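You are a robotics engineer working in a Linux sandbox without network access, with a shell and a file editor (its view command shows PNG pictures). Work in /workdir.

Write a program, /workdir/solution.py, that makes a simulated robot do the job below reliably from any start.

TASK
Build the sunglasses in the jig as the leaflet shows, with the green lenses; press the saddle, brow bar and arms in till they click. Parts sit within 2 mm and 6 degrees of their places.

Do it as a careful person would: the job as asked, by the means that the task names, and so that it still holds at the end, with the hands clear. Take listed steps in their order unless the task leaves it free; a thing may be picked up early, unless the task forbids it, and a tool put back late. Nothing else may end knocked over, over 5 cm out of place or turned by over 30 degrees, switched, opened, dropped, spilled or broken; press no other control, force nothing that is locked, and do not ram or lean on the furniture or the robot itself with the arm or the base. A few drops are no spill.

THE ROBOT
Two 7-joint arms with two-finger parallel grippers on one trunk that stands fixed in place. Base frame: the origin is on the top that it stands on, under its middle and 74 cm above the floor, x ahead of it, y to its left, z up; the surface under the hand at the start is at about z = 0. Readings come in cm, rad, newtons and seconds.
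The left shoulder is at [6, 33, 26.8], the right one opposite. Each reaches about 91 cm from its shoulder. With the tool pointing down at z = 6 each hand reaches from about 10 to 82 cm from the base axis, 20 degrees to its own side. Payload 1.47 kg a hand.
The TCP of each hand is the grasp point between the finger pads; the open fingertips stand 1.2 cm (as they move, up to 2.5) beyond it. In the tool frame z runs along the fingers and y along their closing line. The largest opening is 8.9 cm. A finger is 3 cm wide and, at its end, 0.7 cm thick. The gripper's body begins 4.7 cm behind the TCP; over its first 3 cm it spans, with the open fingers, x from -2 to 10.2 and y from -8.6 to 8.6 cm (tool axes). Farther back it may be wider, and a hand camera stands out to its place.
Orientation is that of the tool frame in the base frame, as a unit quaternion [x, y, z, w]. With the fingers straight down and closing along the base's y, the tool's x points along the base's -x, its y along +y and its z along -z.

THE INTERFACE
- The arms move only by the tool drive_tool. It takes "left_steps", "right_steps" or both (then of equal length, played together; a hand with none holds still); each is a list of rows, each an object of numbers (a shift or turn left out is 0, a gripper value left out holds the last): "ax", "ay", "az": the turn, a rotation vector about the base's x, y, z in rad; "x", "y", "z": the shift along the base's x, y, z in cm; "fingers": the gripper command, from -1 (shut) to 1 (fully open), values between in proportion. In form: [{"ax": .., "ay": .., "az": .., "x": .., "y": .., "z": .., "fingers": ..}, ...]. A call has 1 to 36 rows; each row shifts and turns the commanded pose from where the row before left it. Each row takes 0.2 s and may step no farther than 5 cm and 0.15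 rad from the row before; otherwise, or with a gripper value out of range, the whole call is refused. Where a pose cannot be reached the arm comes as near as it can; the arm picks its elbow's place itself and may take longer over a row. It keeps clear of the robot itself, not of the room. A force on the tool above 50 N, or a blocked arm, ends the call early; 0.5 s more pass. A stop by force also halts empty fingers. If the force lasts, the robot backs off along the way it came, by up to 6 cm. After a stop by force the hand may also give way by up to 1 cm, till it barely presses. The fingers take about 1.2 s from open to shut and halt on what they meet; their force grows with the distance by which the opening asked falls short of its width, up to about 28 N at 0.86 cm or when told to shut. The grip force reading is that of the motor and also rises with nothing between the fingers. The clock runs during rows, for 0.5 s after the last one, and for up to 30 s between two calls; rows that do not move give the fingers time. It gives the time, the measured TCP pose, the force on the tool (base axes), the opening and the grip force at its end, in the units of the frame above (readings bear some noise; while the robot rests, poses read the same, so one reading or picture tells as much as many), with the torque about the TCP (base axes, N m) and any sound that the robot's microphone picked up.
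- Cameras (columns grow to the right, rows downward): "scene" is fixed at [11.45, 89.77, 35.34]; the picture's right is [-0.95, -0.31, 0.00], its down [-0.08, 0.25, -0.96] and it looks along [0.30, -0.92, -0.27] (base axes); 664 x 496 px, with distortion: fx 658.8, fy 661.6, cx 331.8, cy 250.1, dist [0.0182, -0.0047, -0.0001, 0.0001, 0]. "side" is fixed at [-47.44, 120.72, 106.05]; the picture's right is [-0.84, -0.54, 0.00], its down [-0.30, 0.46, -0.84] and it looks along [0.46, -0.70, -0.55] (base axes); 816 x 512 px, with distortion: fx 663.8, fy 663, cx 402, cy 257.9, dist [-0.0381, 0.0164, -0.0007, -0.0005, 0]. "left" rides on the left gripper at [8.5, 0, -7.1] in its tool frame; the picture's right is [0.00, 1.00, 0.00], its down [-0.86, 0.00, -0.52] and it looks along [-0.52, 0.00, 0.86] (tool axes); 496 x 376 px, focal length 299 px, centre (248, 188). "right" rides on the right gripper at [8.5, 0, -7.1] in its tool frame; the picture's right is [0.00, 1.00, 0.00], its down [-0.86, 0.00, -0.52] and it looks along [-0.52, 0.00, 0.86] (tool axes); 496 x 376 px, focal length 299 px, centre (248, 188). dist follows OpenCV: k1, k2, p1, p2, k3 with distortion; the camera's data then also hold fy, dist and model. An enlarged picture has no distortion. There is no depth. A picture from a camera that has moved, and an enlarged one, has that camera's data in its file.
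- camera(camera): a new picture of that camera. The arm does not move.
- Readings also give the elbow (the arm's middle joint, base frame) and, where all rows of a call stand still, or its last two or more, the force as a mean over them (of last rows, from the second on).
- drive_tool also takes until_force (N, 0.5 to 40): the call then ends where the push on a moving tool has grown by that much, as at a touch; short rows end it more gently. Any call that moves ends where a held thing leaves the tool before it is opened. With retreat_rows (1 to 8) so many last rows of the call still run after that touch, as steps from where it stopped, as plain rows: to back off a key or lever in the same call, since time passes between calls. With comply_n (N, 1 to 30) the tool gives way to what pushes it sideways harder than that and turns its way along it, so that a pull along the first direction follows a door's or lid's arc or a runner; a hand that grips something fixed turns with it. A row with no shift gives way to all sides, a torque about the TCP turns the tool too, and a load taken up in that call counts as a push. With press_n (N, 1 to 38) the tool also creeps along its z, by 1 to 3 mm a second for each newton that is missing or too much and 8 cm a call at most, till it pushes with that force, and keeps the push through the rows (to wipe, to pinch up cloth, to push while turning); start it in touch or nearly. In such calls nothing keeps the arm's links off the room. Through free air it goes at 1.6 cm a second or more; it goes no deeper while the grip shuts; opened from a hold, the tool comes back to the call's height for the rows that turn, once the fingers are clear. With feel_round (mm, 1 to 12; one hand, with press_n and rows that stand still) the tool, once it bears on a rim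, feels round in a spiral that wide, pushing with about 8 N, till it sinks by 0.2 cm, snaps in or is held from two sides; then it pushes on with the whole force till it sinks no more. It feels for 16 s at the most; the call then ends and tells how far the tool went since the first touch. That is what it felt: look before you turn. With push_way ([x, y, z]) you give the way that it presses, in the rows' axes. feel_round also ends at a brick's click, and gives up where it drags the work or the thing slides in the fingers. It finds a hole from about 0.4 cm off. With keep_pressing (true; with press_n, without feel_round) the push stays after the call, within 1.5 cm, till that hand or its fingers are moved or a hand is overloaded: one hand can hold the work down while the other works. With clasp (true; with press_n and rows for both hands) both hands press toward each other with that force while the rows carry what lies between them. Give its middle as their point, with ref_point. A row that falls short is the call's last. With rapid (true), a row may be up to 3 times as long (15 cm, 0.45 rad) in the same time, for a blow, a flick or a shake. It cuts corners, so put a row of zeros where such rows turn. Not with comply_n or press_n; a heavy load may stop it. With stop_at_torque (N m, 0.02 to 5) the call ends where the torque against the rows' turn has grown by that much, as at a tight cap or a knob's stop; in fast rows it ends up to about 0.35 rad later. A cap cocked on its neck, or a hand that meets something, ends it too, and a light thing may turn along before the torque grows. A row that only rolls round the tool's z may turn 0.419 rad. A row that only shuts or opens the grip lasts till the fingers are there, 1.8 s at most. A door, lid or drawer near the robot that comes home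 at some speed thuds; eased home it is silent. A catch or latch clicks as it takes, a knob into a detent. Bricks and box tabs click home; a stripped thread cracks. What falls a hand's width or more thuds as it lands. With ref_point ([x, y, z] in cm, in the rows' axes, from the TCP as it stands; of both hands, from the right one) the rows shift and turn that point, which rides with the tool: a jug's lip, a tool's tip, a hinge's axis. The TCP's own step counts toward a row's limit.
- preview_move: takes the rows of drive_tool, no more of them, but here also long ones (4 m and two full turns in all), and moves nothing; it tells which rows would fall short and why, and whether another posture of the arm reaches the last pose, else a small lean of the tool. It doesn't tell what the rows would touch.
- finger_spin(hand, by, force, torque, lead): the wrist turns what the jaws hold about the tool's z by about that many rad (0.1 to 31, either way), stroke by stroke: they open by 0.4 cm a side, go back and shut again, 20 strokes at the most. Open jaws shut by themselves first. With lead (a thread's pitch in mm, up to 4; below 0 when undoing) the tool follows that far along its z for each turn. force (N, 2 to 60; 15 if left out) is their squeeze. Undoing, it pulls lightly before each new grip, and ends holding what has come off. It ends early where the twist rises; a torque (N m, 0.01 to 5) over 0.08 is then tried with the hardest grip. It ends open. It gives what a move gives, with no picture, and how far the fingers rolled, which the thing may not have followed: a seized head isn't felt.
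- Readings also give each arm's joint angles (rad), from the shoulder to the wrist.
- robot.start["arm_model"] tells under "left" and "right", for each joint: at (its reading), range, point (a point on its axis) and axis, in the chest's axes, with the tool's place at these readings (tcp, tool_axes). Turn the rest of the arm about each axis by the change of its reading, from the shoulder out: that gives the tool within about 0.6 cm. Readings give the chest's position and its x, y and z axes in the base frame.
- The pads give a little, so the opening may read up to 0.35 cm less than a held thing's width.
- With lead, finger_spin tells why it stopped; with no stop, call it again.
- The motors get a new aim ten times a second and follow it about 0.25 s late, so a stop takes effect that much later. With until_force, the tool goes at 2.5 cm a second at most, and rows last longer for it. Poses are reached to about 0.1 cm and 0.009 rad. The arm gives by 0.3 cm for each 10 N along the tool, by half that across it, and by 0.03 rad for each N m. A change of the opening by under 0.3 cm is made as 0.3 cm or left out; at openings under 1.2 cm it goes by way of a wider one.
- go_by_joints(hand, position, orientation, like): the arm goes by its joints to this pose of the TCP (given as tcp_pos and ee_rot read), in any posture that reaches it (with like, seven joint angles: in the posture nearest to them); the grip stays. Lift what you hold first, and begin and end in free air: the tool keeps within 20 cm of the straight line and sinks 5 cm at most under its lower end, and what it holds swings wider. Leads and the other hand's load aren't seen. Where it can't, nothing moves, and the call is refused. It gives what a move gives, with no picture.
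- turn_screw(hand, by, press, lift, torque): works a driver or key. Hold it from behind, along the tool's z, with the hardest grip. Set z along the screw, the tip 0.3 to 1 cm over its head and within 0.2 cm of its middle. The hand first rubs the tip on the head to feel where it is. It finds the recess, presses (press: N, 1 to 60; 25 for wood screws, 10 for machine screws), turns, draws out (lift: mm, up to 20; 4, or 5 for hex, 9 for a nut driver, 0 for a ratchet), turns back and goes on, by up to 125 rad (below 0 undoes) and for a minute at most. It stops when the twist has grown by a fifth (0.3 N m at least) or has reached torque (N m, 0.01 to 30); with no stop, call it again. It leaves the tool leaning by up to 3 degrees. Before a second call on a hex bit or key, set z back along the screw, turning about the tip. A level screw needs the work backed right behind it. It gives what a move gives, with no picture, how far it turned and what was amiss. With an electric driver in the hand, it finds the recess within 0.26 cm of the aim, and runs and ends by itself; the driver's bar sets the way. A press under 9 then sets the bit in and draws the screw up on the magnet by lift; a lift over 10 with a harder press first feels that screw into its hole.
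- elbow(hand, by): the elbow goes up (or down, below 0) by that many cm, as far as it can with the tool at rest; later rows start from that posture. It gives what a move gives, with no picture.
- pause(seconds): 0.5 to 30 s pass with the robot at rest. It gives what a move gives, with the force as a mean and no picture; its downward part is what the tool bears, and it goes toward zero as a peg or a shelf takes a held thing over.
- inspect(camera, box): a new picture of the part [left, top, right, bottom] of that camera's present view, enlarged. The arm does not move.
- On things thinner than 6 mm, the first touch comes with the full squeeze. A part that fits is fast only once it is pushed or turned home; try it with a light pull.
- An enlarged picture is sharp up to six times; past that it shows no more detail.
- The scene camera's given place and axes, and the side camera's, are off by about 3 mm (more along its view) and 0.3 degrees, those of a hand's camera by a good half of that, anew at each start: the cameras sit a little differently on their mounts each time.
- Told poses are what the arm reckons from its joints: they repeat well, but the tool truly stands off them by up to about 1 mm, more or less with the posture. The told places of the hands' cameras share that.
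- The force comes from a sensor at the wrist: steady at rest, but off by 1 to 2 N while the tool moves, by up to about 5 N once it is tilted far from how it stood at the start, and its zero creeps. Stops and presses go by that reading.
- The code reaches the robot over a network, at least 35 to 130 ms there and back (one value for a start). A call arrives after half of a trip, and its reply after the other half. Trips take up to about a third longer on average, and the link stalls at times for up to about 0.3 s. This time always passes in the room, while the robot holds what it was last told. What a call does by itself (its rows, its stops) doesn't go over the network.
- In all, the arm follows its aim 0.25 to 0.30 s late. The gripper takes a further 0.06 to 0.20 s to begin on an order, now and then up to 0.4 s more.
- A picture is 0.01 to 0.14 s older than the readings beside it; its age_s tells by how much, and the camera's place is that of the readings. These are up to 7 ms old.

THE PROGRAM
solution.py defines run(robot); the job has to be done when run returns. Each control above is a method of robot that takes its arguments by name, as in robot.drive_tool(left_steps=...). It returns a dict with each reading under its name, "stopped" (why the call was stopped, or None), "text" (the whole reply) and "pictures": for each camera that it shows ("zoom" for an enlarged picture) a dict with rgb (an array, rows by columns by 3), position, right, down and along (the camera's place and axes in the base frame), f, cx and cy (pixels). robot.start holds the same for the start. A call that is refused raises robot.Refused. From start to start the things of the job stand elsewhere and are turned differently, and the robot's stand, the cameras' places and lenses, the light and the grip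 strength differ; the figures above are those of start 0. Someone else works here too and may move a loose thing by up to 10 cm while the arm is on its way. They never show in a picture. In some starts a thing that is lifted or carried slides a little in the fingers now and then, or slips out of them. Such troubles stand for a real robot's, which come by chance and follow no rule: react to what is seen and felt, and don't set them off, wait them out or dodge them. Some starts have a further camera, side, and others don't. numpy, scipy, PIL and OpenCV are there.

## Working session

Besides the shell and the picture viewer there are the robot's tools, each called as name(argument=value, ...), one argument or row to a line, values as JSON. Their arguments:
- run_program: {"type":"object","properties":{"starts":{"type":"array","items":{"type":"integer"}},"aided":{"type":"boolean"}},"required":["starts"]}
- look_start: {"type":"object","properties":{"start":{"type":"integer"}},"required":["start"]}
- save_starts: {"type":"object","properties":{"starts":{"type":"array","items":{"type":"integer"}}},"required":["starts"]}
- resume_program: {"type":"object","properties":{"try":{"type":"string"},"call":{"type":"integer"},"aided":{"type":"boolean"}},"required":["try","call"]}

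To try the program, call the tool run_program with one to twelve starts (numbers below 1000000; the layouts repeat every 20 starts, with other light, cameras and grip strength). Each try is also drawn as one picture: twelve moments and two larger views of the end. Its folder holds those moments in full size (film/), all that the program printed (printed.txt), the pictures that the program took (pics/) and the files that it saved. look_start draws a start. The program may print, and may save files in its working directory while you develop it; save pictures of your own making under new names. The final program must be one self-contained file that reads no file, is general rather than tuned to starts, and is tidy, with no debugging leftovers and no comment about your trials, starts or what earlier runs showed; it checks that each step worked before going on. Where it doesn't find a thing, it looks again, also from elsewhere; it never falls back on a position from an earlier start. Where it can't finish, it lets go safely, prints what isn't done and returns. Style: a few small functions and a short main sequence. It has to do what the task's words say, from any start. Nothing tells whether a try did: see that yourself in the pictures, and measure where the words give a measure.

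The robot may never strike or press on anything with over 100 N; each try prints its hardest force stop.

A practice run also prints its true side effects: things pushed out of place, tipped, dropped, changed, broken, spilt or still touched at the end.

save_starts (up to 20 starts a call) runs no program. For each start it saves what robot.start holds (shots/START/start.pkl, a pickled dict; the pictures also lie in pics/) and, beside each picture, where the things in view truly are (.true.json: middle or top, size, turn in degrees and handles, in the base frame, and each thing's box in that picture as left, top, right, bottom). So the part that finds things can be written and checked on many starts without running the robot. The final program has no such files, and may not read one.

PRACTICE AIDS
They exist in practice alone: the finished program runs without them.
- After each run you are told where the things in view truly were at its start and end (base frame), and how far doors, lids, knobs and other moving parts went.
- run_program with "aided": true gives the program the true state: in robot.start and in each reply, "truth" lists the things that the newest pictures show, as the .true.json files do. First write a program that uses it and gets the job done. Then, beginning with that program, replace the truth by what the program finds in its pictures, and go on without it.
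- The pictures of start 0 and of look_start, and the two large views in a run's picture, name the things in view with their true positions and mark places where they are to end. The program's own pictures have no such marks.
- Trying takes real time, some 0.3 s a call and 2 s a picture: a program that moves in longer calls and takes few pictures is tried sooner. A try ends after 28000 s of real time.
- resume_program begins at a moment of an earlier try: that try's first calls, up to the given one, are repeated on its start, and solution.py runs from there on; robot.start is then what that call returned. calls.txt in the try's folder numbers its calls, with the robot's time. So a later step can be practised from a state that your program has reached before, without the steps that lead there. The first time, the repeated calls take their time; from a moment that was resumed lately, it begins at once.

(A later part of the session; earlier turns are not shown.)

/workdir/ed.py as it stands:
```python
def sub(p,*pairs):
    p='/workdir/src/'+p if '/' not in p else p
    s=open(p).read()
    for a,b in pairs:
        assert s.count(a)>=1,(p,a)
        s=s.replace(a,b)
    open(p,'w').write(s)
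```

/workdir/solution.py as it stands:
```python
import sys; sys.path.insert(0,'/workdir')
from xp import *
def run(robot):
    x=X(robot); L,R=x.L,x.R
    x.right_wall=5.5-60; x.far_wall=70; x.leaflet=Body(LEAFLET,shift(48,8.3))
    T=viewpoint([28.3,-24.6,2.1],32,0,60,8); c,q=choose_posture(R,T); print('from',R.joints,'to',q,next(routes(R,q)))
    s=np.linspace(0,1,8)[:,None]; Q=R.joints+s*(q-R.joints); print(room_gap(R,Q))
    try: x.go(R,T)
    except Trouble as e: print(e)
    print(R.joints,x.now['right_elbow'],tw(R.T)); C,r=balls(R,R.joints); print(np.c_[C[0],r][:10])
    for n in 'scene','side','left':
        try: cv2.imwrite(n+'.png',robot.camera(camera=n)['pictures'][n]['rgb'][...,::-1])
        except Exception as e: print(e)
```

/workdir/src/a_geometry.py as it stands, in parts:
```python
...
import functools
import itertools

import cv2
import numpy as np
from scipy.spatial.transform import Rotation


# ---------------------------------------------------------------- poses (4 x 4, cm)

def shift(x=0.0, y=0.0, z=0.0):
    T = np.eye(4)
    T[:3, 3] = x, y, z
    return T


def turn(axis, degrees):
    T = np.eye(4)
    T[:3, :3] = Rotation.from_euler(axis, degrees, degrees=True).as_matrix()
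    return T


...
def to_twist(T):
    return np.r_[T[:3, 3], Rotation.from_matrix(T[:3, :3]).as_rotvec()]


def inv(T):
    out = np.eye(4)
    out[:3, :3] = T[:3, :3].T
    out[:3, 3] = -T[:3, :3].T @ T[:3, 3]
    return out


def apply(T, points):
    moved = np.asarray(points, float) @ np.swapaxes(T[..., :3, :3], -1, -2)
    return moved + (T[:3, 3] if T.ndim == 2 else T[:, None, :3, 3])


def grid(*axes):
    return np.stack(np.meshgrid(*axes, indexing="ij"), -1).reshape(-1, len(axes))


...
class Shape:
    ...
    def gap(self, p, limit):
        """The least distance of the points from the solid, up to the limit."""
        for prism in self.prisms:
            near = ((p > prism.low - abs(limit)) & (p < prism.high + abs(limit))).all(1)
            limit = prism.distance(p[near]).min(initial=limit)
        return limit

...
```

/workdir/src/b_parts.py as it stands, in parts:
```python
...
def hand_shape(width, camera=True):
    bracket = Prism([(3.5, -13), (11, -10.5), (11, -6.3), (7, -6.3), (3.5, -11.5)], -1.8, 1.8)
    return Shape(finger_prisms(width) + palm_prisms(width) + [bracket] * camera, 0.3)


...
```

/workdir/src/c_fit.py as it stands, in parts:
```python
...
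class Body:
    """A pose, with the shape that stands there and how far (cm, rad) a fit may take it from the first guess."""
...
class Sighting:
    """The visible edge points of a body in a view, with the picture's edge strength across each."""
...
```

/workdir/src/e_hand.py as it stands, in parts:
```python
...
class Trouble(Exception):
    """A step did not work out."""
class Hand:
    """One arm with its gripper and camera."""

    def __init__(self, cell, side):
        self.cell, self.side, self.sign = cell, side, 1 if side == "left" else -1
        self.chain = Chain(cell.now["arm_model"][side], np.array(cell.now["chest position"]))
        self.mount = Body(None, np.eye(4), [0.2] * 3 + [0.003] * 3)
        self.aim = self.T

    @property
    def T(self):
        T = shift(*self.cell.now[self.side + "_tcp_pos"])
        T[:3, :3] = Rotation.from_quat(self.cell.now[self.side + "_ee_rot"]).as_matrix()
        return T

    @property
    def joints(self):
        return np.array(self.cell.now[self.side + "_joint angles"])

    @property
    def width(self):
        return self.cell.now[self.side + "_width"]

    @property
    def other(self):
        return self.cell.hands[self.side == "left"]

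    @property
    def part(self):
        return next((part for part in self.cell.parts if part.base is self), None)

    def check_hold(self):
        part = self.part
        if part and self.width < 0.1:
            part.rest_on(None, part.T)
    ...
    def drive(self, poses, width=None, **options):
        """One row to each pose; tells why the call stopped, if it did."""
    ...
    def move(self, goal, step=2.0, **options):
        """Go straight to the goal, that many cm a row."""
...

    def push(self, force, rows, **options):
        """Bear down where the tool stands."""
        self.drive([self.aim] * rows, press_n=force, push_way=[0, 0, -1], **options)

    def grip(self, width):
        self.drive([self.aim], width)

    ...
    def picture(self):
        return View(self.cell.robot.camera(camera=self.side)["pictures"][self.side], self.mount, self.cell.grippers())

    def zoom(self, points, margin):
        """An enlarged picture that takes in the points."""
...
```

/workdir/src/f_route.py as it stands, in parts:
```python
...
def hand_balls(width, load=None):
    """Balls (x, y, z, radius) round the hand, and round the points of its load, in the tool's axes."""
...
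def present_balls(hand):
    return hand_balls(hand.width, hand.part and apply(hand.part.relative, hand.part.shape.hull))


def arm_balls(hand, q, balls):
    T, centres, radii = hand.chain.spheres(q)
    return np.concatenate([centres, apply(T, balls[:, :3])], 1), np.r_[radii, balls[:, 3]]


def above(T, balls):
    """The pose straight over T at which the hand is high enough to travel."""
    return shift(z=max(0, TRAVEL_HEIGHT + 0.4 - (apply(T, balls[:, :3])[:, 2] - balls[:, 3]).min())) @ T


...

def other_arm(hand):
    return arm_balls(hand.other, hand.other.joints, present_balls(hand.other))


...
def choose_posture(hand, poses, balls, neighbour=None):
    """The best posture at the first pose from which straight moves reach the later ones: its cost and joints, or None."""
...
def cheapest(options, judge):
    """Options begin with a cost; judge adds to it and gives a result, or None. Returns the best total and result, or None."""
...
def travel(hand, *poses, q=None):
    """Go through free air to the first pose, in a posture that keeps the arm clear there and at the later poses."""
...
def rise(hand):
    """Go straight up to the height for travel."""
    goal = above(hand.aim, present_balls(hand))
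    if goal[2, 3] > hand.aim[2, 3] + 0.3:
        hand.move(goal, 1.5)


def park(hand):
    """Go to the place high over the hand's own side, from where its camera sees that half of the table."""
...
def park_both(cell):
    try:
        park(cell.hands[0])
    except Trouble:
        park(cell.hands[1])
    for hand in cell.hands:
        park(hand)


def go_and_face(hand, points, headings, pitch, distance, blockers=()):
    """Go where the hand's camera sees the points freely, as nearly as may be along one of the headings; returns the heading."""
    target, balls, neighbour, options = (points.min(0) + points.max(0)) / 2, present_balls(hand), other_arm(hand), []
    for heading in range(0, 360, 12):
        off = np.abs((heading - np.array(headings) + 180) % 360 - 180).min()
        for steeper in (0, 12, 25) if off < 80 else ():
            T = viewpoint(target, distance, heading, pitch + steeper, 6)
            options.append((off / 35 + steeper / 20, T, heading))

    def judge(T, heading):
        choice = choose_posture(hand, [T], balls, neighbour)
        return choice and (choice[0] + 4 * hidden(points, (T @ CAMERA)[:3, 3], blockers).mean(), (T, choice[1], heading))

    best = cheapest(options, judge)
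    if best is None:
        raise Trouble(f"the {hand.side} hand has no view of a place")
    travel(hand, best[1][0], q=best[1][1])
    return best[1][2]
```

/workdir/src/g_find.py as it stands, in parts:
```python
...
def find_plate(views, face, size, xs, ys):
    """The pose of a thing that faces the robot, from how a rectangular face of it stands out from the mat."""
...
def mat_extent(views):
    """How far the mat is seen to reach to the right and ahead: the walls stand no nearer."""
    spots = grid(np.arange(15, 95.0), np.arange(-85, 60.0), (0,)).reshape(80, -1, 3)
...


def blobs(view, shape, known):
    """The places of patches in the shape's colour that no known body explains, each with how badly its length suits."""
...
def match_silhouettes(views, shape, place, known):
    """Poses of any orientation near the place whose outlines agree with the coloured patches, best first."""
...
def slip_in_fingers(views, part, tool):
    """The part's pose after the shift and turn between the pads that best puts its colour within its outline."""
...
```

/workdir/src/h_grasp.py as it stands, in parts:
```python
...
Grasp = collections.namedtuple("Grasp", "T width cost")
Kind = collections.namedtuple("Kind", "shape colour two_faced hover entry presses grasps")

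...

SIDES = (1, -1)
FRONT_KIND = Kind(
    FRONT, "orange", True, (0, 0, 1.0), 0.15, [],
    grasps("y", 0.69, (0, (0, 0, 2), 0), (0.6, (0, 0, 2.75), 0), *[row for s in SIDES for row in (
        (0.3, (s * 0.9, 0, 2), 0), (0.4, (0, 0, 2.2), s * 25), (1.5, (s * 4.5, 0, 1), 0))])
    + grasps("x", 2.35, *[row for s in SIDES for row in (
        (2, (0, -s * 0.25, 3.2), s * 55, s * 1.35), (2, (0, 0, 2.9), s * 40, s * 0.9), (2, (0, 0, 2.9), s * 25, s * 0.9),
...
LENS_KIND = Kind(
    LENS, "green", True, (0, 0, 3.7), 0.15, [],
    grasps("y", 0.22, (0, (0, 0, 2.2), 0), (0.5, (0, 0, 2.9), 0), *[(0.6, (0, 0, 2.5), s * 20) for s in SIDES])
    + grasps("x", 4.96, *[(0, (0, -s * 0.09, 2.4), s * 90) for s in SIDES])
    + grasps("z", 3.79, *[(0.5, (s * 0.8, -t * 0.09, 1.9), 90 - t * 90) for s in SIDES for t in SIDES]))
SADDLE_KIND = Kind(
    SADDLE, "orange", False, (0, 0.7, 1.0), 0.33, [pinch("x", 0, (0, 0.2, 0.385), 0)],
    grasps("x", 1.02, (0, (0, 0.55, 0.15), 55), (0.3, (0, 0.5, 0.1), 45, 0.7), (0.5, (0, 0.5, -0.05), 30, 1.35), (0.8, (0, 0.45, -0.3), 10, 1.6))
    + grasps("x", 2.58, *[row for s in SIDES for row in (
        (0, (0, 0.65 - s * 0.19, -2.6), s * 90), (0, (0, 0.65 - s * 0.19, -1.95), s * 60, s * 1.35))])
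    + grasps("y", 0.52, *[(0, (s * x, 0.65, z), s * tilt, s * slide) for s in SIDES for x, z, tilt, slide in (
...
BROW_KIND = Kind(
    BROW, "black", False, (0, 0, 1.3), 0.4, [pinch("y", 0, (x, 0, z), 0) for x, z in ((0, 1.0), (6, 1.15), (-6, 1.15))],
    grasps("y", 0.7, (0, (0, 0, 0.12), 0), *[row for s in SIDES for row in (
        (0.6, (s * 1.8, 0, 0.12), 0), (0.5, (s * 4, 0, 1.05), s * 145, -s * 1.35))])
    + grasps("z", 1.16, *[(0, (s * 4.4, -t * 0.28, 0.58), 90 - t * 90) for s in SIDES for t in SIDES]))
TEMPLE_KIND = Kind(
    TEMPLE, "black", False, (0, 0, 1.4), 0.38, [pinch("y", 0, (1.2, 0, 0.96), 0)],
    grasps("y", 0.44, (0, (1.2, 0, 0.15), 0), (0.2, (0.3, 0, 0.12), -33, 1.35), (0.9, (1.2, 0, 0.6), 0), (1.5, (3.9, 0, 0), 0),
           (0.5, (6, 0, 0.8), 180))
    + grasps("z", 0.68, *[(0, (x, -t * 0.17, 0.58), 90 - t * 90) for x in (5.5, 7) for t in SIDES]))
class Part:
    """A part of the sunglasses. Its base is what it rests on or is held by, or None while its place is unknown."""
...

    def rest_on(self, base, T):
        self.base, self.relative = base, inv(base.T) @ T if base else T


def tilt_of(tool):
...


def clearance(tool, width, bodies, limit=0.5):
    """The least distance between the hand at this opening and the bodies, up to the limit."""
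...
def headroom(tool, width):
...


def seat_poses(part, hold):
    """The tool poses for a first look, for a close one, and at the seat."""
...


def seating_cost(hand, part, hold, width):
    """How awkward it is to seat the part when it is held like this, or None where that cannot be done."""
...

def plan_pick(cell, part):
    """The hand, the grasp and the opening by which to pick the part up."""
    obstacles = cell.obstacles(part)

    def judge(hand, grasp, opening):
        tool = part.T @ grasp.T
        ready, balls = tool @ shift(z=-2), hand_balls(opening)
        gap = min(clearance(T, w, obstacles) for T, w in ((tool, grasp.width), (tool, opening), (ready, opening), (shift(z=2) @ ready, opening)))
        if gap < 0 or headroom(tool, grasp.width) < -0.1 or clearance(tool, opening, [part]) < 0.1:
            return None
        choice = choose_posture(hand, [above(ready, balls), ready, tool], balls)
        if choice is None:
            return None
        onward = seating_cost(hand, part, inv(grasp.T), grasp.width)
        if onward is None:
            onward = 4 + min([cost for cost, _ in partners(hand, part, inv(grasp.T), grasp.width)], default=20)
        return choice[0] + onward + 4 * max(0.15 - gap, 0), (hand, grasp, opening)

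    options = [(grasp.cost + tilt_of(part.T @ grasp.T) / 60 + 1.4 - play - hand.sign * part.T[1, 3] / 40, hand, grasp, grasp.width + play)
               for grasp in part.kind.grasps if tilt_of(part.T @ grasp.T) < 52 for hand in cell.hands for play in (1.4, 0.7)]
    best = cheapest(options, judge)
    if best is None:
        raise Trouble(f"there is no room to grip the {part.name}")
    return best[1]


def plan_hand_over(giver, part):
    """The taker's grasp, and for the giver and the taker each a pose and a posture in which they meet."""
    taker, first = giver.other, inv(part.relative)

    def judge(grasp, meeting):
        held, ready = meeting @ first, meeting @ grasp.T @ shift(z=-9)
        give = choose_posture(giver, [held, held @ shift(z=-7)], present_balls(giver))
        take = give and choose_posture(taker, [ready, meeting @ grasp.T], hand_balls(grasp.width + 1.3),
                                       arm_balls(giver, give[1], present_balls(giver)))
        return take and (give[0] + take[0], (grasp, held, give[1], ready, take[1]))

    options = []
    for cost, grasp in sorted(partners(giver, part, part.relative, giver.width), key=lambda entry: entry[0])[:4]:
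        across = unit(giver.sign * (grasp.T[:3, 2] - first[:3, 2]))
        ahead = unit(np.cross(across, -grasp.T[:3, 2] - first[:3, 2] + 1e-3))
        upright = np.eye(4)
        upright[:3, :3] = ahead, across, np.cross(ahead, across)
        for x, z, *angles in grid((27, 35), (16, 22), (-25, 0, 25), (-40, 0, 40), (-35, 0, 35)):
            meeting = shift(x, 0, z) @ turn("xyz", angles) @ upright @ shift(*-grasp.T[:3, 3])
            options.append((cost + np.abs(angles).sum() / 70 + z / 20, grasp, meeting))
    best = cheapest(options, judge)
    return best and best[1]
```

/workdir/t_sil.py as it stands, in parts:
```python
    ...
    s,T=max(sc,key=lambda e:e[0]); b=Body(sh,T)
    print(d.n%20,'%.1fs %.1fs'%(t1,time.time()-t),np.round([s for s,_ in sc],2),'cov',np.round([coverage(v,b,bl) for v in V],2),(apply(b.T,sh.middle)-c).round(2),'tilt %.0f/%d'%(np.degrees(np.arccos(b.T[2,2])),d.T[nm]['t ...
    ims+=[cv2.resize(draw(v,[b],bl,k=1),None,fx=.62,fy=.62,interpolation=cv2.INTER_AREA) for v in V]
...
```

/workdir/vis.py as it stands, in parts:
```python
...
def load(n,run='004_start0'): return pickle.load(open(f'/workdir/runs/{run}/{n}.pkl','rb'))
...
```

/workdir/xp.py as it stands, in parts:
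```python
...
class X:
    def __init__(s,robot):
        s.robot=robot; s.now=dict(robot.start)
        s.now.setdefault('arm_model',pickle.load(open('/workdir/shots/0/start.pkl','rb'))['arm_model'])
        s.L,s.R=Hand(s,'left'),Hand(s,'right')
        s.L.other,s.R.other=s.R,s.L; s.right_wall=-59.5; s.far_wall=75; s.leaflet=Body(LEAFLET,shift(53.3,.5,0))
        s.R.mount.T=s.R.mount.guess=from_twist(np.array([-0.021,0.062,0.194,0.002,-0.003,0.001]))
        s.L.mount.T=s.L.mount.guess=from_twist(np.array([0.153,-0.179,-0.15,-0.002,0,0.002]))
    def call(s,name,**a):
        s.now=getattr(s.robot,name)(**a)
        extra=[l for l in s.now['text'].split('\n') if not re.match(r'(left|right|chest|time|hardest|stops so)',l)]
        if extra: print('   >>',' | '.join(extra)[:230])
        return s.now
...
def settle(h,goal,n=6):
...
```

```bash
cd /workdir && python - <<'EOF'
from ed import sub
sub('h_grasp.py',('"shape colour two_faced hover entry presses grasps"','"shape two_faced span hover entry presses grasps"'),
 ('FRONT, "orange", True, (','FRONT, True, 7.0, ('),('LENS, "green", True, (','LENS, True, 0, ('),('SADDLE, "orange", False, (','SADDLE, False, 0, ('),
 ('BROW, "black", False, (','BROW, False, 6.8, ('),('TEMPLE, "black", False, (','TEMPLE, False, 0, ('),
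 ('SIDES = (1, -1)\n',''),
 ('''    def rest_on(self, base, T):''','''    @property
    def hull(self):
        return apply(self.T, self.shape.hull)

    @property
    def held(self):
        return isinstance(self.base, Hand)

    def misplacement(self, lift=(0, 0, 0)):
        """How far the part stands beside and above its seat (cm), or a place lifted from it, and how far it is turned (degrees)."""
        error, ends = inv(self.goal @ shift(*lift)) @ self.T, grid((-self.kind.span, self.kind.span), (0,), (0,))
        moved = apply(error, ends) - ends
        return np.abs(moved[:, :2]).max(), moved[:, 2].max(), np.degrees(np.linalg.norm(to_twist(error)[3:]))

    def sits(self, height):
        return (np.array(self.misplacement()) < [0.2, height, 6 if self.kind.presses else 3]).all()

    def rest_on(self, base, T):'''))
sub('a_geometry.py',('from scipy.spatial.transform import Rotation\n','from scipy.spatial.transform import Rotation\n\nSIDES = (1, -1)\n'),('import itertools\n','import itertools\nimport re\n'))
sub('e_hand.py',('''    def push(self''','''    def settle(self, goal, point):
        """Nudge the aim till a point that rides with the tool truly stands where the goal would put it, seen from above."""
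        local = apply(inv(goal), point)
        for _ in range(4):
            if np.abs(apply(self.T, local) - point)[..., :2].max() > 0.04:
                self.drive([goal @ inv(self.T) @ self.aim])

    def push(self'''))
sub('f_route.py',('''def other_arm(hand):
    return arm_balls(hand.other, hand.other.joints, present_balls(hand.other))''','''def other_arm(hand, sink=0):
    """The balls round the other arm, as it stands and when its hand has gone down by that much."""
    centres, radii = arm_balls(hand.other, hand.other.joints, present_balls(hand.other))
    return (np.concatenate([centres, centres[:, 9:] - [0, 0, sink]], 1), np.r_[radii, radii[9:]]) if sink else (centres, radii)'''),
 ('distance, blockers=()):','distance, blockers=(), sink=0):'),('other_arm(hand), []','other_arm(hand, sink), []'),
 ('hand.part.shape.hull))','hand.part.shape.hull))'))
EOF
cat > src/i_look.py <<'EOF'


# ---------------------------------------------------------------- what the robot knows of its workplace

class Cell:
    """The robot and the things round it."""

    def __init__(self, robot):
        self.robot, self.now, self.clicks = robot, robot.start, 0
        self.hands = [Hand(self, "left"), Hand(self, "right")]
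        self.right_wall, self.far_wall, self.leaflet, self.spares = -49, 64, None, []
        self.table, self.jig = Body(None, np.eye(4)), Body(JIG, np.eye(4))
        self.left_board, self.right_board = Body(LEFT_BOARD, np.eye(4)), Body(RIGHT_BOARD, np.eye(4))
        self.front = Part("frame front", FRONT_KIND, shift(0, -6, 1.82), self.jig)
        self.lenses = [Part("green lens", LENS_KIND, turn("z", angle) @ shift(3.425, 0, 0.39), self.front) for angle in (0, 180)]
        self.saddle = Part("nose saddle", SADDLE_KIND, shift(z=3.41), self.front)
        self.brow = Part("brow bar", BROW_KIND, shift(z=3.8), self.front)
        self.temples = [Part("temple arm", TEMPLE_KIND, shift(6.85 * s, 0.875, 3.79) @ turn("z", 90), self.front) for s in SIDES]
        self.parts = [self.front, *self.lenses, self.saddle, self.brow, *self.temples]

    def call(self, name, **arguments):
        self.now = getattr(self.robot, name)(**arguments)
        self.clicks += bool(re.search("heard:.*(snap|click)", self.now["text"]))
        return self.now["stopped"]

    def grippers(self):
        return [Body(hand_shape(round(hand.width, 1), False), hand.T) for hand in self.hands]

    def other_parts(self, part):
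        return [other for other in self.parts + self.spares if other is not part and other.base]

    def obstacles(self, part):
        return [self.jig, self.left_board, self.right_board, *self.other_parts(part)]

    def hand_near(self, place):
        """The hand on that side, with the other one out of its way."""
        hand = self.hands[int(place[1] < self.jig.T[1, 3])]
        park(hand.other)
        rise(hand)
        return hand


def survey(cell):
    """Find the jig, the boards, the leaflet and the walls."""
    park_both(cell)
    views = [hand.picture() for hand in cell.hands]
    jig = find_plate(views, shift(z=1.3), (20, 17), (18, 48), (-16, 22))
    x, y = jig[:2, 3]
    left, right = (find_plate(views, shift(z=1.2), (25, 25), (x - 16, x + 17), ys) for ys in ((y + 18, y + 46), (y - 46, y - 18)))
    fitted = [Body(JIG, jig, ON_TABLE), Body(LEFT_BOARD, left, ON_TABLE), Body(RIGHT_BOARD, right, ON_TABLE)]
    fit(views, fitted, reaches=(0.6, 0.3, 0.15, 0.08))
    cell.jig.T, cell.left_board.T, cell.right_board.T = (body.T for body in fitted)
    leaflet = find_plate(views, shift(0, 9.65, 13.25) @ turn("x", 53.9), (42, 32.8), (x + 8, x + 28), (y - 14, y + 15))
    cell.leaflet = Body(LEAFLET, leaflet @ turn("z", 90))
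    cell.right_wall, cell.far_wall = mat_extent(views)


def calibrate(cell):
    """Find how the hands' cameras sit on their mounts, from pictures of the jig from three sides."""
    views, points = [], apply(cell.jig.T, JIG.hull)
    for hand in cell.hands:
        for heading in 0, -90 * hand.sign, 180:
            go_and_face(hand, points, [heading], 58, 27)
            views.append(hand.zoom(points, 1))
        park(hand)
    fit(views, [Body(JIG, cell.jig.T, ON_TABLE)], (), (0.3, 0.15, 0.08, 0.04, 0.03), [hand.mount for hand in cell.hands])


def stock_take(cell):
    """Note the parts that are kept in holders, and tell the green lenses from the others."""
    cell.brow.rest_on(cell.left_board, cell.left_board.T @ shift(0, 0.5, 2.6))
    for temple, x in zip(cell.temples, (8.2, 2)):
        temple.rest_on(cell.right_board, cell.right_board.T @ shift(x, -6.48, 3.6) @ turn("z", 90))
    racked = [Body(LENS, cell.right_board.T @ shift(-8.17, y, 1.5)) for y in (-8.85, -3.05, 2.75, 8.55)]
    points = np.concatenate([apply(lens.T, LENS.hull) for lens in racked])
    hand = cell.hand_near(points[0])
    go_and_face(hand, points, facing(cell.right_board.T), 45, 30)
    view = hand.zoom(points, 1)
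    racked.sort(key=lambda lens: -coverage(view, lens, [cell.right_board, *racked]))
    cell.spares = [Part("spare lens", LENS_KIND, None, None) for _ in racked[2:]]
    for part, lens in zip(cell.lenses + cell.spares, racked):
        part.rest_on(cell.right_board, lens.T)


def facing(T):
    """The two headings along the pose's y axis."""
    heading = np.degrees(np.arctan2(T[1, 1], T[0, 1]))
    return [heading, heading + 180]


def recognise(cell, part, views, place, guesses, either_way):
    """The part's pose in the pictures, from one of the guesses or in any orientation near the place; None if it is not there."""
    obstacles, loose = cell.obstacles(part), [0.5] * 3 + [0.2] * 3

    def both_ways(poses):
        return [T @ turn("z", angle) for T in poses for angle in (0, 180)]

    score, T = best_fit(views, part.shape, both_ways(guesses) if either_way else guesses, obstacles, [0.3] * 3 + [0.05] * 3)
    if score < 0.5:
        guesses = match_silhouettes(views, part.shape, place, cell.other_parts(part))
        score, T = max((score + 0.05, T), best_fit(views, part.shape, both_ways(guesses), obstacles, loose), key=lambda entry: entry[0])
    return T if score > 0.4 else None


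def look_closely(cell, part, points, guesses):
    """Look at the points from two sides; tells whether the part was found there."""
    place, obstacles = (points.min(0) + points.max(0)) / 2, cell.obstacles(part)
    hand = cell.hand_near(place)
    heading = go_and_face(hand, points, facing(guesses[0]) if guesses else [0], 50, 21, obstacles)
    views = [hand.zoom(points, 1.5)]
    go_and_face(hand, points, [heading - 70, heading + 70], 50, 21, obstacles)
    T = recognise(cell, part, [*views, hand.zoom(points, 1.5)], place, guesses, part.kind.two_faced)
    if T is not None:
        part.rest_on(cell.table, T)
    return T is not None


def likely_places(cell, part):
    """Places that show the part's colour, in pictures from more and more sides."""
    areas = sorted((cell.left_board, cell.jig, cell.right_board), key=lambda area: np.linalg.norm(area.T[:2, 3] - part.T[:2, 3]))
    for heading, area in itertools.product((0, 90, 270, 180), areas):
        hand = cell.hand_near(area.T[:3, 3] + [0, np.sign(180 - heading), 0] * np.array(-0.1))
        go_and_face(hand, apply(area.T, area.shape.hull), [heading], 68, 36)
        patches = blobs(hand.picture(), part.shape, [cell.leaflet, *cell.other_parts(part)])
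        yield from [place for place, misfit in sorted(patches, key=lambda patch: patch[1])[:2] if misfit < 0.9]


def locate(cell, part):
    """Find the part where it was left, or else search the table for it."""
    if part.base and look_closely(cell, part, part.hull, [part.T]):
        return
    part.rest_on(None, part.T)
    for place in likely_places(cell, part):
        if look_closely(cell, part, place + grid(SIDES, SIDES, (-0.2, 0.2)) * 0.8 * part.shape.radius, []):
            return
    raise Trouble(f"the {part.name} was not found")


def measure(cell, part, first=False):
    """Find the part in the fingers or at its seat with both cameras, together with what it goes into."""
    views = [hand.zoom(part.hull, 4 if first else 2) for hand in cell.hands]
    guesses = [part.T, slip_in_fingers(views, part, part.base.T)] if part.held else [part.T]
    T = recognise(cell, part, views, apply(part.T, part.shape.middle), guesses, first and part.kind.two_faced)
    if T is None:
        raise Trouble(f"the {part.name} is not seen where it should be")
    body, built = Body(part.shape, T, [0.1] * 3 + [0.02] * 3), [other for other in cell.parts if other.done and other is not cell.front]
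    hosts = {host: Body(host.shape, host.T, [0.07] * 3 + [0.005] * 3) for host in (cell.jig, part.host)}
    fit(views, [body, *hosts.values()], built, (0.12, 0.06, 0.04, 0.025), [view.slop for view in views])
    cell.jig.T = hosts[cell.jig].T
    if part is not cell.front:
        cell.front.rest_on(cell.jig, hosts[cell.front].T)
    part.rest_on(part.base, body.T)
EOF
cat > src/j_steps.py <<'EOF'


# ---------------------------------------------------------------- the steps

def close_on(hand, part, grasp):
    """Shut the fingers and check that they have the part."""
    hand.grip(0)
    if not max(0.1, grasp.width - 0.4) < hand.width < grasp.width + 0.3:
        hand.grip(grasp.width + 1.4)
        hand.move(hand.aim @ shift(z=-2), 1)
        raise Trouble(f"the fingers missed the {part.name}")
    offset = inv(hand.T) @ part.T @ grasp.T
    part.rest_on(hand, hand.T @ shift(offset[0, 3], 0, offset[2, 3]) @ inv(grasp.T))


def let_go(hand, part, base, back=2):
    part.rest_on(base, part.T)
    hand.grip(hand.width + 0.9)
    hand.move(hand.aim @ shift(z=-back), 1)


def pick(cell, part):
    hand, grasp, opening = plan_pick(cell, part)
    tool = part.T @ grasp.T
    ready = tool @ shift(z=-2)
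    park(hand.other)
    hand.grip(opening)
    travel(hand, above(ready, hand_balls(opening)), ready, tool)
    blocked = hand.move(ready, 1.5, until_force=6)
    if blocked or coverage(hand.zoom(part.hull, 1), part, cell.obstacles(part)) < 0.3:
        raise Trouble(f"the {part.name} is no longer where it was seen")
    if hand.move(tool, 0.3, until_force=4) and np.linalg.norm(hand.T[:3, 3] - tool[:3, 3]) > 0.35:
        raise Trouble(f"the fingers met something on their way to the {part.name}")
    close_on(hand, part, grasp)
    hand.move(shift(z=1.5) @ hand.aim, 0.5)
    rise(hand)


def put_down(cell, part):
    """Lay the part on a free spot of the table."""
    hand, balls, obstacles = part.base, present_balls(part.base), cell.obstacles(part)

    def judge(T):
        free = min(body.shape.gap(apply(inv(body.T), T[:3, 3:].T * [1, 1, 0]), 20) for body in obstacles) > part.shape.radius / 2 + 1.5
        choice = free and clearance(T, hand.width + 1, obstacles) > 0.3 and choose_posture(hand, [above(T, balls), T], balls)
        return choice and (choice[0], T)

    lowest = min(apply(DOWN @ part.relative, part.shape.hull)[:, 2].min(), headroom(DOWN, hand.width))
    options = [(np.hypot(x - 30, y) / 20, shift(x, y, -lowest) @ turn("z", yaw) @ DOWN)
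               for x, y, yaw in grid(np.arange(18, 56, 2), np.arange(-36, 44, 2), (0, 90 * hand.sign))]
    best = cheapest(options, judge)
    if best is None:
        raise Trouble(f"there is no room to lay the {part.name} down")
    park(hand.other)
    travel(hand, above(best[1], balls), best[1])
    hand.move(shift(z=-0.3) @ best[1], 0.5, until_force=3)
    let_go(hand, part, cell.table)
    rise(hand)


def hand_over(cell, part):
    """Pass the part to the other hand, in a grasp that suits its seat."""
    giver, taker = part.base, part.base.other
    plan = plan_hand_over(giver, part)
    if plan is None:
        put_down(cell, part)
        raise Trouble(f"the {part.name} could not be gripped in a way that suits its seat")
    grasp, held, giver_posture, ready, taker_posture = plan
    park(taker)
    travel(giver, held, q=giver_posture)
    taker.grip(grasp.width + 1.3)
    travel(taker, ready, q=taker_posture)
    measure(cell, part, first=True)
    if clearance(part.T @ grasp.T, taker.width, [cell.grippers()[giver.sign < 0]]) < 0.05:
        raise Trouble(f"the {part.name} has shifted in the fingers")
    taker.move(part.T @ grasp.T @ shift(z=-3), 1.5)
    measure(cell, part)
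    taker.move(part.T @ grasp.T, 0.3, until_force=4)
    close_on(taker, part, grasp)
    giver.grip(giver.width + 0.8)
    giver.move(giver.aim @ shift(z=-7), 1)
    park(giver)


def carry(cell, part):
    """Bring the part over its seat in a grasp that suits it, with the other hand's camera watching."""
    for _ in range(4):
        hand = part.base
        if seating_cost(hand, part, part.relative, hand.width) is None:
            hand_over(cell, part)
            continue
        park(hand.other)
        travel(hand, *seat_poses(part, part.relative))
        low = apply(part.goal @ shift(*part.kind.hover), part.shape.hull)
        lowered = Body(hand_shape(round(hand.width, 1)), seat_poses(part, part.relative)[1])
        go_and_face(hand.other, low, facing(hand.T), 25, 23, [lowered, *cell.obstacles(part)], sink=6)
        measure(cell, part, first=True)
        if part.misplacement()[2] < 25 and seating_cost(hand, part, part.relative, hand.width) is not None:
            return
    raise Trouble(f"the {part.name} could not be brought to its seat")


def line_up(cell, part):
    """Hold the part just over its seat, as the pictures show it."""
    hand = part.base
    hand.move(shift(z=1) @ seat_poses(part, part.relative)[1], 1.5)
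    for _ in range(3):
        hover = seat_poses(part, part.relative)[1]
        hand.move(hover, 0.5, until_force=4)
        measure(cell, part)
        if (np.array(part.misplacement(part.kind.hover)) < [0.2, 0.3, 2.5]).all():
            break
    over = shift(z=part.kind.hover[2]) @ seat_poses(part, part.relative)[2]
    hand.move(over, 0.5)
    hand.settle(over, apply(over @ part.relative, grid((-part.kind.span, part.kind.span), (0,), (0,))))


def insert(cell, part):
    """Lower the part into its seat, feeling for the way in where it meets a rim, and let go of it."""
    hand, depth = part.base, part.kind.hover[2] + 0.15
    for _ in range(4):
        line_up(cell, part)
        clicks = cell.clicks
        hand.move(shift(z=-depth) @ hand.aim, 0.3, until_force=3)
        if part.misplacement()[1] > part.kind.entry:
            hand.push(10, 3, feel_round=2)
        part.clicked = cell.clicks > clicks
        if not part.clicked:
            measure(cell, part)
        if part.clicked or part.sits(part.kind.entry):
            let_go(hand, part, part.host)
            return rise(hand)
        hand.move(shift(z=depth - part.misplacement()[1]) @ hand.aim, 0.5)
    raise Trouble(f"the {part.name} does not go into its seat")


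def press_home(cell, part):
    """Press the part down with shut fingers till it clicks."""
    balls, clicks = hand_balls(0), cell.clicks

    def judge(hand, T):
        choice = choose_posture(hand, [above(T, balls), T], balls)
        return choice and (choice[0], (hand, T))

    for spot in part.kind.presses:
        best = cheapest([(0, hand, part.goal @ spot @ turn("z", flip)) for hand in cell.hands for flip in (0, 180)], judge)
        if best is None:
            raise Trouble(f"the {part.name} is out of reach")
        hand, T = best[1]
        park(hand.other)
        hand.grip(0)
        travel(hand, above(T, balls), T)
        hand.move(shift(z=part.kind.entry + 0.3) @ T, 1)
        for force in 12, 25, 38:
            if cell.clicks == clicks:
                hand.push(force, 8)
        rise(hand)
        part.clicked = cell.clicks > clicks
        if part.clicked:
            return


def fit_part(cell, part):
    if not part.held:
        locate(cell, part)
        if part.sits(0.12) and not part.kind.presses:
            return
        pick(cell, part)
    carry(cell, part)
    insert(cell, part)
    if not part.kind.presses:
        measure(cell, part)
        if not part.sits(0.15):
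            raise Trouble(f"the {part.name} does not sit in its place")
    elif not part.clicked:
        press_home(cell, part)
        if not part.clicked:
            raise Trouble(f"the {part.name} did not click")


def persist(cell, step, *arguments, tries=6):
    """Do the step; after trouble get the hands clear, look at the table anew and try again."""
    for attempt in range(tries):
        try:
            if attempt:
                survey(cell)
            return step(cell, *arguments)
        except (Trouble, cell.robot.Refused) as trouble:
            print("Trouble:", trouble)
    raise Trouble("too many tries")


def run(robot):
    cell = Cell(robot)
    try:
        for step in survey, calibrate, survey, stock_take:
            persist(cell, step, tries=3)
        for part in cell.front, cell.saddle:
            part.rest_on(None, cell.left_board.T)
            persist(cell, locate, part, tries=2)
        for part in cell.parts:
            persist(cell, fit_part, part)
            part.rest_on(part.host, part.T if part is cell.front else part.goal)
            part.done = True
    except Trouble:
        print("Not done:", ", ".join(part.name for part in cell.parts if not part.done))
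    for hand in cell.hands:
        if hand.part:
            put_down(cell, hand.part)
    park_both(cell)
EOF
cat > hook.py <<'EOF'


# ================================================================ DEV HOOK
import pickle, time, os, traceback
np.set_printoptions(precision=2, suppress=True, linewidth=200)
_state = dict(n=0, cell=None, t0=time.time(), depth=0, calls=0)
def tw(T):
    v = to_twist(T); return np.r_[v[:3], np.degrees(v[3:])]
def log(*a):
    c = _state['cell']; print('%5.0f/%4.0f #%d' % (c.now['time'], time.time() - _state['t0'], _state['calls']), ' ' * _state['depth'], *a, flush=True)
def draw(view, bodies, blockers=(), k=1.5):
    im = cv2.resize(view.rgb[..., ::-1], None, fx=k, fy=k, interpolation=cv2.INTER_CUBIC)
    for b in bodies:
        s = Sighting(view, b, (*bodies, *blockers), 0.02)
        if not len(s.points): continue
        for uv, n, c in zip(s.uv, s.normal, s.contour):
            t = n[::-1] * [1, -1]; p = (uv + .5) * k - .5
            cv2.line(im, tuple(np.round((p - 1.5 * t) * 16).astype(int)), tuple(np.round((p + 1.5 * t) * 16).astype(int)), (0, 255, 0) if c else (255, 255, 0), 1, cv2.LINE_AA, 4)
    return im[::-1, ::-1].copy()
class _Robot:
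    def __init__(s, r): s.r = r; s.start = r.start; s.Refused = r.Refused
    def __getattr__(s, name):
        def f(**a):
            try: out = getattr(s.r, name)(**a)
            except s.r.Refused as e:
                log('REFUSED', name, str(e)[:200]); raise
            _state['calls'] += 1
            if name not in ('camera', 'inspect'):
                extra = [l for l in out['text'].split('\n') if l and not re.match(r'(left|right|chest|time|hardest|stops so)', l)]
                if extra:
                    sd = a.get('hand') or ('left' if 'left_steps' in a else 'right')
                    log('>>', name, {k: v for k, v in a.items() if k in ('press_n', 'until_force', 'feel_round')}, ' | '.join(extra).replace('the commanded pose', 'cp').replace('the force on the tool changed by as much as was asked', 'FORCE')[:170], np.array(out[sd + '_tcp_pos']), np.array(out[sd + '_ft_force']))
            return out
        return f
def _trace(name, after=None):
    f = globals()[name]
    def g(*a, **k):
        part = next((x for x in a if isinstance(x, Part)), None)
        log(name, part.name if part else ''); _state['depth'] += 1
        try: r = f(*a, **k)
        finally: _state['depth'] -= 1
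        if after: after(r, *a, **k)
        return r
    globals()[name] = g
def _gname(part, g): return 'grasp %d w%.2f' % ([x is g for x in part.kind.grasps].index(True), g.width)
_trace('survey', lambda r, c: log(' jig', tw(c.jig.T)[[0, 1, 5]], 'L', tw(c.left_board.T)[[0, 1, 5]], 'R', tw(c.right_board.T)[[0, 1, 5]], 'leaf', tw(c.leaflet.T)[[0, 1, 5]], c.right_wall, c.far_wall))
_trace('calibrate', lambda r, c: log(' mounts', *[tw(h.mount.T) for h in c.hands]))
_trace('stock_take', lambda r, c: log(' green', [round(l.relative[1, 3], 1) for l in c.lenses]))
_trace('plan_pick', lambda r, c, p: log(' ', r[0].side, _gname(p, r[1]), 'open %.2f tilt %.0f' % (r[2], tilt_of(p.T @ r[1].T))))
_trace('plan_hand_over', lambda r, g, p: log(' ', r and (_gname(p, r[0]), r[1][:3, 3], r[1][:3, 2], r[3][:3, 2])))
_trace('close_on', lambda r, h, p, g: log('  width', h.width))
for _n in 'locate hand_over put_down carry insert press_home let_go'.split(): _trace(_n)
_best_fit, _recognise, _measure, _go_and_face, _settle, _coverage, _fit_part = best_fit, recognise, measure, go_and_face, Hand.settle, coverage, fit_part
def best_fit(*a):
    r = _best_fit(*a); _state['scores'].append(round(float(r[0]), 2)); return r
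def _save(tag, views, bodies, blockers):
    _state['n'] += 1; name = 'd%03d_%s' % (_state['n'], tag)
    cv2.imwrite(name + '.jpg', np.hstack([draw(v, bodies, blockers) for v in views]), [1, 85]); return name
def recognise(cell, part, views, place, guesses, either):
    _state['scores'] = []; _state['views'] = views
    T = _recognise(cell, part, views, place, guesses, either)
    if not _state.get('measuring') or T is None:
        name = _save(part.name.split()[-1], views, [Body(part.shape, T)] if T is not None else [Body(part.shape, g) for g in guesses[:1]], cell.obstacles(part))
        log('seen', name, _state['scores'], 'NONE' if T is None else (apply(T, part.shape.middle), 'low %.2f' % apply(T, part.shape.points)[:, 2].min(), tw(inv(part.T) @ T) if guesses else ''))
    return T
def measure(cell, part, first=False):
    before, jig = part.T, cell.jig.T; _state['measuring'] = True
    try: _measure(cell, part, first)
    finally: _state['measuring'] = False
    name = _save(part.name.split()[-1], _state['views'], [part, *{cell.jig, part.host}], [p for p in cell.parts if p.done])
    log('meas', name, _state['scores'], 'moved', tw(inv(before) @ part.T), 'vs seat', tw(inv(part.goal) @ part.T), 'jig', tw(inv(jig) @ cell.jig.T)[[0, 1, 2, 5]])
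def go_and_face(hand, points, headings, *a, **k):
    r = _go_and_face(hand, points, headings, *a, **k)
    if k.get('sink'): log('observer', hand.side, np.round(headings), r, 'tilt %.0f' % tilt_of(hand.T))
    return r
def _settle2(s, goal, point):
    n = _state['calls']; _settle(s, goal, point); log('settle', _state['calls'] - n, (apply(s.T @ inv(goal), point) - point)[0])
Hand.settle = _settle2
def coverage(view, body, blockers):
    r = _coverage(view, body, blockers)
    if isinstance(body, Part): log('coverage %.2f' % r, _save('ready', [view], [body], blockers))
    return r
def _dump(cell, name):
    r, cell.robot, now, cell.now = cell.robot, None, cell.now, None
    idx = {id(x): i for i, x in enumerate(_things(cell))}
    pickle.dump(dict(T=[b.T for b in _things(cell)[:4]] + [cell.leaflet.T], walls=(cell.right_wall, cell.far_wall), mounts=[h.mount.T for h in cell.hands],
                     aims=[h.aim for h in cell.hands], parts=[(idx.get(id(p.base)), p.relative, p.clicked, p.done) for p in cell.parts + cell.spares]), open(name, 'wb'))
    cell.robot, cell.now = r, now
def _things(c): return [c.table, c.jig, c.left_board, c.right_board, *c.hands, *c.parts]
def _load(cell, name):
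    d = pickle.load(open(name, 'rb'))
    for b, T in zip(_things(cell)[:4], d['T']): b.T = T
    cell.leaflet = Body(LEAFLET, d['T'][4]); cell.right_wall, cell.far_wall = d['walls']
    cell.spares = [Part('spare lens', LENS_KIND, None, None) for _ in range(2)]
    for h, m, a in zip(cell.hands, d['mounts'], d['aims']): h.mount.T = m; h.aim = a
    for p, (b, rel, cl, dn) in zip(cell.parts + cell.spares, d['parts']): p.base, p.relative, p.clicked, p.done = None if b is None else _things(cell)[b], rel, cl, dn
def fit_part(cell, part):
    _dump(cell, 'state%d.pkl' % _state['calls']); log('=====', part.name, 'state', _state['calls'])
    try: return _fit_part(cell, part)
    except Trouble as e:
        log('!!!!! TROUBLE', e); raise
_Cell, _run = Cell, run
class Cell(_Cell):
    def __init__(s, robot):
        robot = _Robot(robot)
        if 'arm_model' not in robot.start: robot.start = dict(robot.start, arm_model=pickle.load(open('/workdir/shots/0/start.pkl', 'rb'))['arm_model'])
        _Cell.__init__(s, robot); _state['cell'] = s
def run(robot):
    try:
        if 'arm_model' in robot.start or not RESUME: return _run(robot)
        cell = Cell(robot); _load(cell, '/workdir/runs/%s/state%d.pkl' % RESUME[:2]); _state['calls'] = RESUME[1]
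        for part in [p for p in cell.parts if not p.done][:RESUME[2]]:
            persist(cell, fit_part, part, tries=TRIES)
            part.rest_on(part.host, part.T if part is cell.front else part.goal); part.done = True
        park_both(cell)
    except Exception:
        traceback.print_exc(file=__import__('sys').stdout)
    finally:
        log('END', [int(p.done) for p in _state['cell'].parts])
RESUME, TRIES = None, 3
EOF
cat > build.py <<'EOF'
import glob,sys
s=''.join(open(f).read() for f in sorted(glob.glob('/workdir/src/[a-z]_*.py')))
if len(sys.argv)>1:
    s+=open('/workdir/hook.py').read()+''.join(a+'\n' for a in sys.argv[2:])
open('/workdir/solution.py','w').write(s); compile(s,'solution.py','exec'); print(len(s.split('\n')),'lines')
EOF
python build.py dev "_p=persist
def persist(cell,step,*a,tries=6): return _p(cell,step,*a,tries=min(tries,2))" && python -c "import solution"; python -m pyflakes solution.py 2>&1 | head
```

```text
1593 lines
python3.13: No module named pyflakes
```

run_program(
  starts=[0],
)

```text
start 0: the program ran to its end; ended at 95 s after 65 calls; force stops 0; side effects: frame front is still touched; picture: runs/022_start0/film.png
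truly, at the start (base frame, cm): frame front middle [29.3, 35.3, 3.1], turned -106.0 degrees; green lens middle [24.2, -20.4, 3.4], turned -88.0 degrees; green lens middle [35.8, -20.0, 3.4], turned -88.0 degrees; nose saddle middle [39.6, 21.0, 1.5], turned -125.0 degrees; brow bar middle [36.5, 33.2, 2.9], turned -106.0 degrees; temple arm middle [33.2, -30.3, 3.2], turned -88.0 degrees; temple arm middle [33.4, -36.5, 3.2], turned -88.0 degrees; yellow lens middle [41.6, -19.9, 3.4], turned -88.0 degrees; yellow lens middle [30.0, -20.2, 3.4], turned -88.0 degrees; frame jig middle [35.9, 0.5, 2.9], turned -90.0 degrees; left sunglasses parts board middle [36.0, 33.4, 2.1], turned -106.0 degrees; sunglasses leaflet middle [62.9, 0.5, 13.3], turned -90.0 degrees; right sunglasses parts board middle [33.3, -28.3, 2.1], turned -88.0 degrees
truly, at the end (base frame, cm): frame front middle [29.4, 35.3, 10.2], turned -106.0 degrees; green lens middle [24.2, -20.4, 3.4], turned -88.0 degrees; green lens middle [35.8, -20.0, 3.4], turned -88.0 degrees; nose saddle middle [39.6, 21.0, 1.5], turned -125.0 degrees; brow bar middle [36.5, 33.2, 2.9], turned -106.0 degrees; temple arm middle [33.2, -30.3, 3.2], turned -88.0 degrees; temple arm middle [33.4, -36.5, 3.2], turned -88.0 degrees; left sunglasses parts board middle [36.0, 33.4, 2.1], turned -106.0 degrees; yellow lens middle [30.0, -20.2, 3.4], turned -88.0 degrees; frame jig middle [35.9, 0.5, 2.9], turned -90.0 degrees; yellow lens middle [41.6, -19.9, 3.4], turned -88.0 degrees; right sunglasses parts board middle [33.3, -28.3, 2.1], turned -88.0 degrees
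, '')
   56/  38 #32  locate nose saddle
   68/  47 #39   seen d002_saddle [0.0, 0.8] (array([39.69, 21.02,  1.5 ]), 'low 1.18', '')
   68/  47 #39  ===== frame front state 39
   68/  47 #39  locate frame front
   73/  51 #43   seen d003_front [0.54] (array([29.36, 35.26,  3.11]), 'low 1.20', array([ 0.02,  0.05, -0.  ,  0.66, -0.09,  0.04]))
   73/  51 #43  plan_pick frame front
   73/  53 #43    left grasp 7 w0.69 open 2.09 tilt 25
   87/  60 #49  coverage 0.75 d004_ready
   89/  61 #50  close_on frame front
   90/  62 #51    width 0.71
   93/  68 #53  carry frame front
   93/  68 #53  !!!!! TROUBLE the left hand cannot reach a pose
Trouble: the left hand cannot reach a pose
   93/  68 #53  survey 
   93/  69 #53   REFUSED go_by_joints it found no way there; nothing moved
   93/  69 #53   REFUSED go_by_joints it found no way there; nothing moved
   93/  69 #53   REFUSED go_by_joints it found no way there; nothing moved
   93/  70 #53   REFUSED go_by_joints it found no way there; nothing moved
   93/  70 #53   REFUSED go_by_joints it found no way there; nothing moved
   93/  71 #53   REFUSED go_by_joints it found no way there; nothing moved
   93/  71 #53   REFUSED go_by_joints it found no way there; nothing moved
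   93/  72 #53   REFUSED go_by_joints it found no way there; nothing moved
Trouble: the left arm found no way
Not done: frame front, green lens, green lens, nose saddle, brow bar, temple arm, temple arm
   93/  72 #53  put_down frame front
   93/  72 #53   REFUSED go_by_joints it found no way there; nothing moved
   93/  73 #53   REFUSED go_by_joints it found no way there; nothing moved
   93/  73 #53   REFUSED go_by_joints it found no way there; nothing moved
   93/  74 #53   REFUSED go_by_joints it found no way there; nothing moved
Traceback (most recent call last):
  File "solution.py", line 1580, in run
    if 'arm_model' in robot.start or not RESUME: return _run(robot)
                                                        ~~~~^^^^^^^
  File "solution.py", line 1469, in run
    put_down(cell, hand.part)
    ~~~~~~~~^^^^^^^^^^^^^^^^^
  File "solution.py", line 1510, in g
    try: r = f(*a, **k)
             ~^^^^^^^^^
  File "solution.py", line 1315, in put_down
    travel(hand, above(best[1], balls), best[1])
    ~~~~~~^^^^^^^^^^^^^^^^^^^^^^^^^^^^^^^^^^^^^^
  File "solution.py", line 768, in travel
    raise Trouble(f"the {hand.side} arm found no way")
<run_path>.Trouble: the left arm found no way
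   93/  74 #53  END [0, 0, 0, 0, 0, 0, 0]
```

```bash
cd /workdir && head -12 runs/022_start0/printed.txt; tail -22 runs/022_start0/calls.txt; ls runs/022_start0/film
```

```text
    0/   0 #0  survey 
    5/   4 #5   jig [ 36.06   0.92 -89.58] L [  36.33   33.18 -105.85] R [ 33.33 -28.23 -88.56] leaf [54.  0.  2.] -59.0 75.0
    5/   4 #5  calibrate 
   36/  23 #19   mounts [ 0.13 -0.05 -0.21  0.22  0.06  0.  ] [-0.08  0.07  0.22  0.06 -0.07  0.  ]
   36/  23 #19  survey 
   36/  25 #21   jig [ 36.03   0.54 -89.77] L [  36.06   33.43 -105.69] R [ 33.31 -28.28 -88.36] leaf [53.  0.  2.] -59.0 74.0
   36/  25 #21  stock_take 
   42/  27 #23   green [np.float64(2.8), np.float64(-8.9)]
   42/  27 #23  locate frame front
   56/  38 #32   seen d001_front [0.0, 0.59] (array([29.34, 35.28,  3.11]), 'low 1.21', '')
   56/  38 #32  locate nose saddle
   68/  47 #39   seen d002_saddle [0.0, 0.8] (array([39.69, 21.02,  1.5 ]), 'low 1.18', '')
32 56.4 s inspect
33 61.5 s go_by_joints
34 63.8 s go_by_joints
35 63.9 s camera
36 65.7 s go_by_joints
37 65.8 s inspect
38 67.7 s go_by_joints
39 67.8 s inspect
40 71.0 s go_by_joints
41 71.1 s inspect
42 72.9 s go_by_joints
43 73.0 s inspect
44 76.5 s drive_tool
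45 78.5 s go_by_joints
46 81.1 s go_by_joints
47 84.8 s go_by_joints
48 86.7 s drive_tool
49 86.8 s inspect
50 89.0 s drive_tool
51 90.4 s drive_tool
52 91.7 s drive_tool
53 93.2 s drive_tool
00_0s.png
01_8s.png
02_21s.png
03_29s.png
04_36s.png
05_48s.png
06_53s.png
07_68s.png
08_73s.png
09_78s.png
10_90s.png
11_95s.png
```

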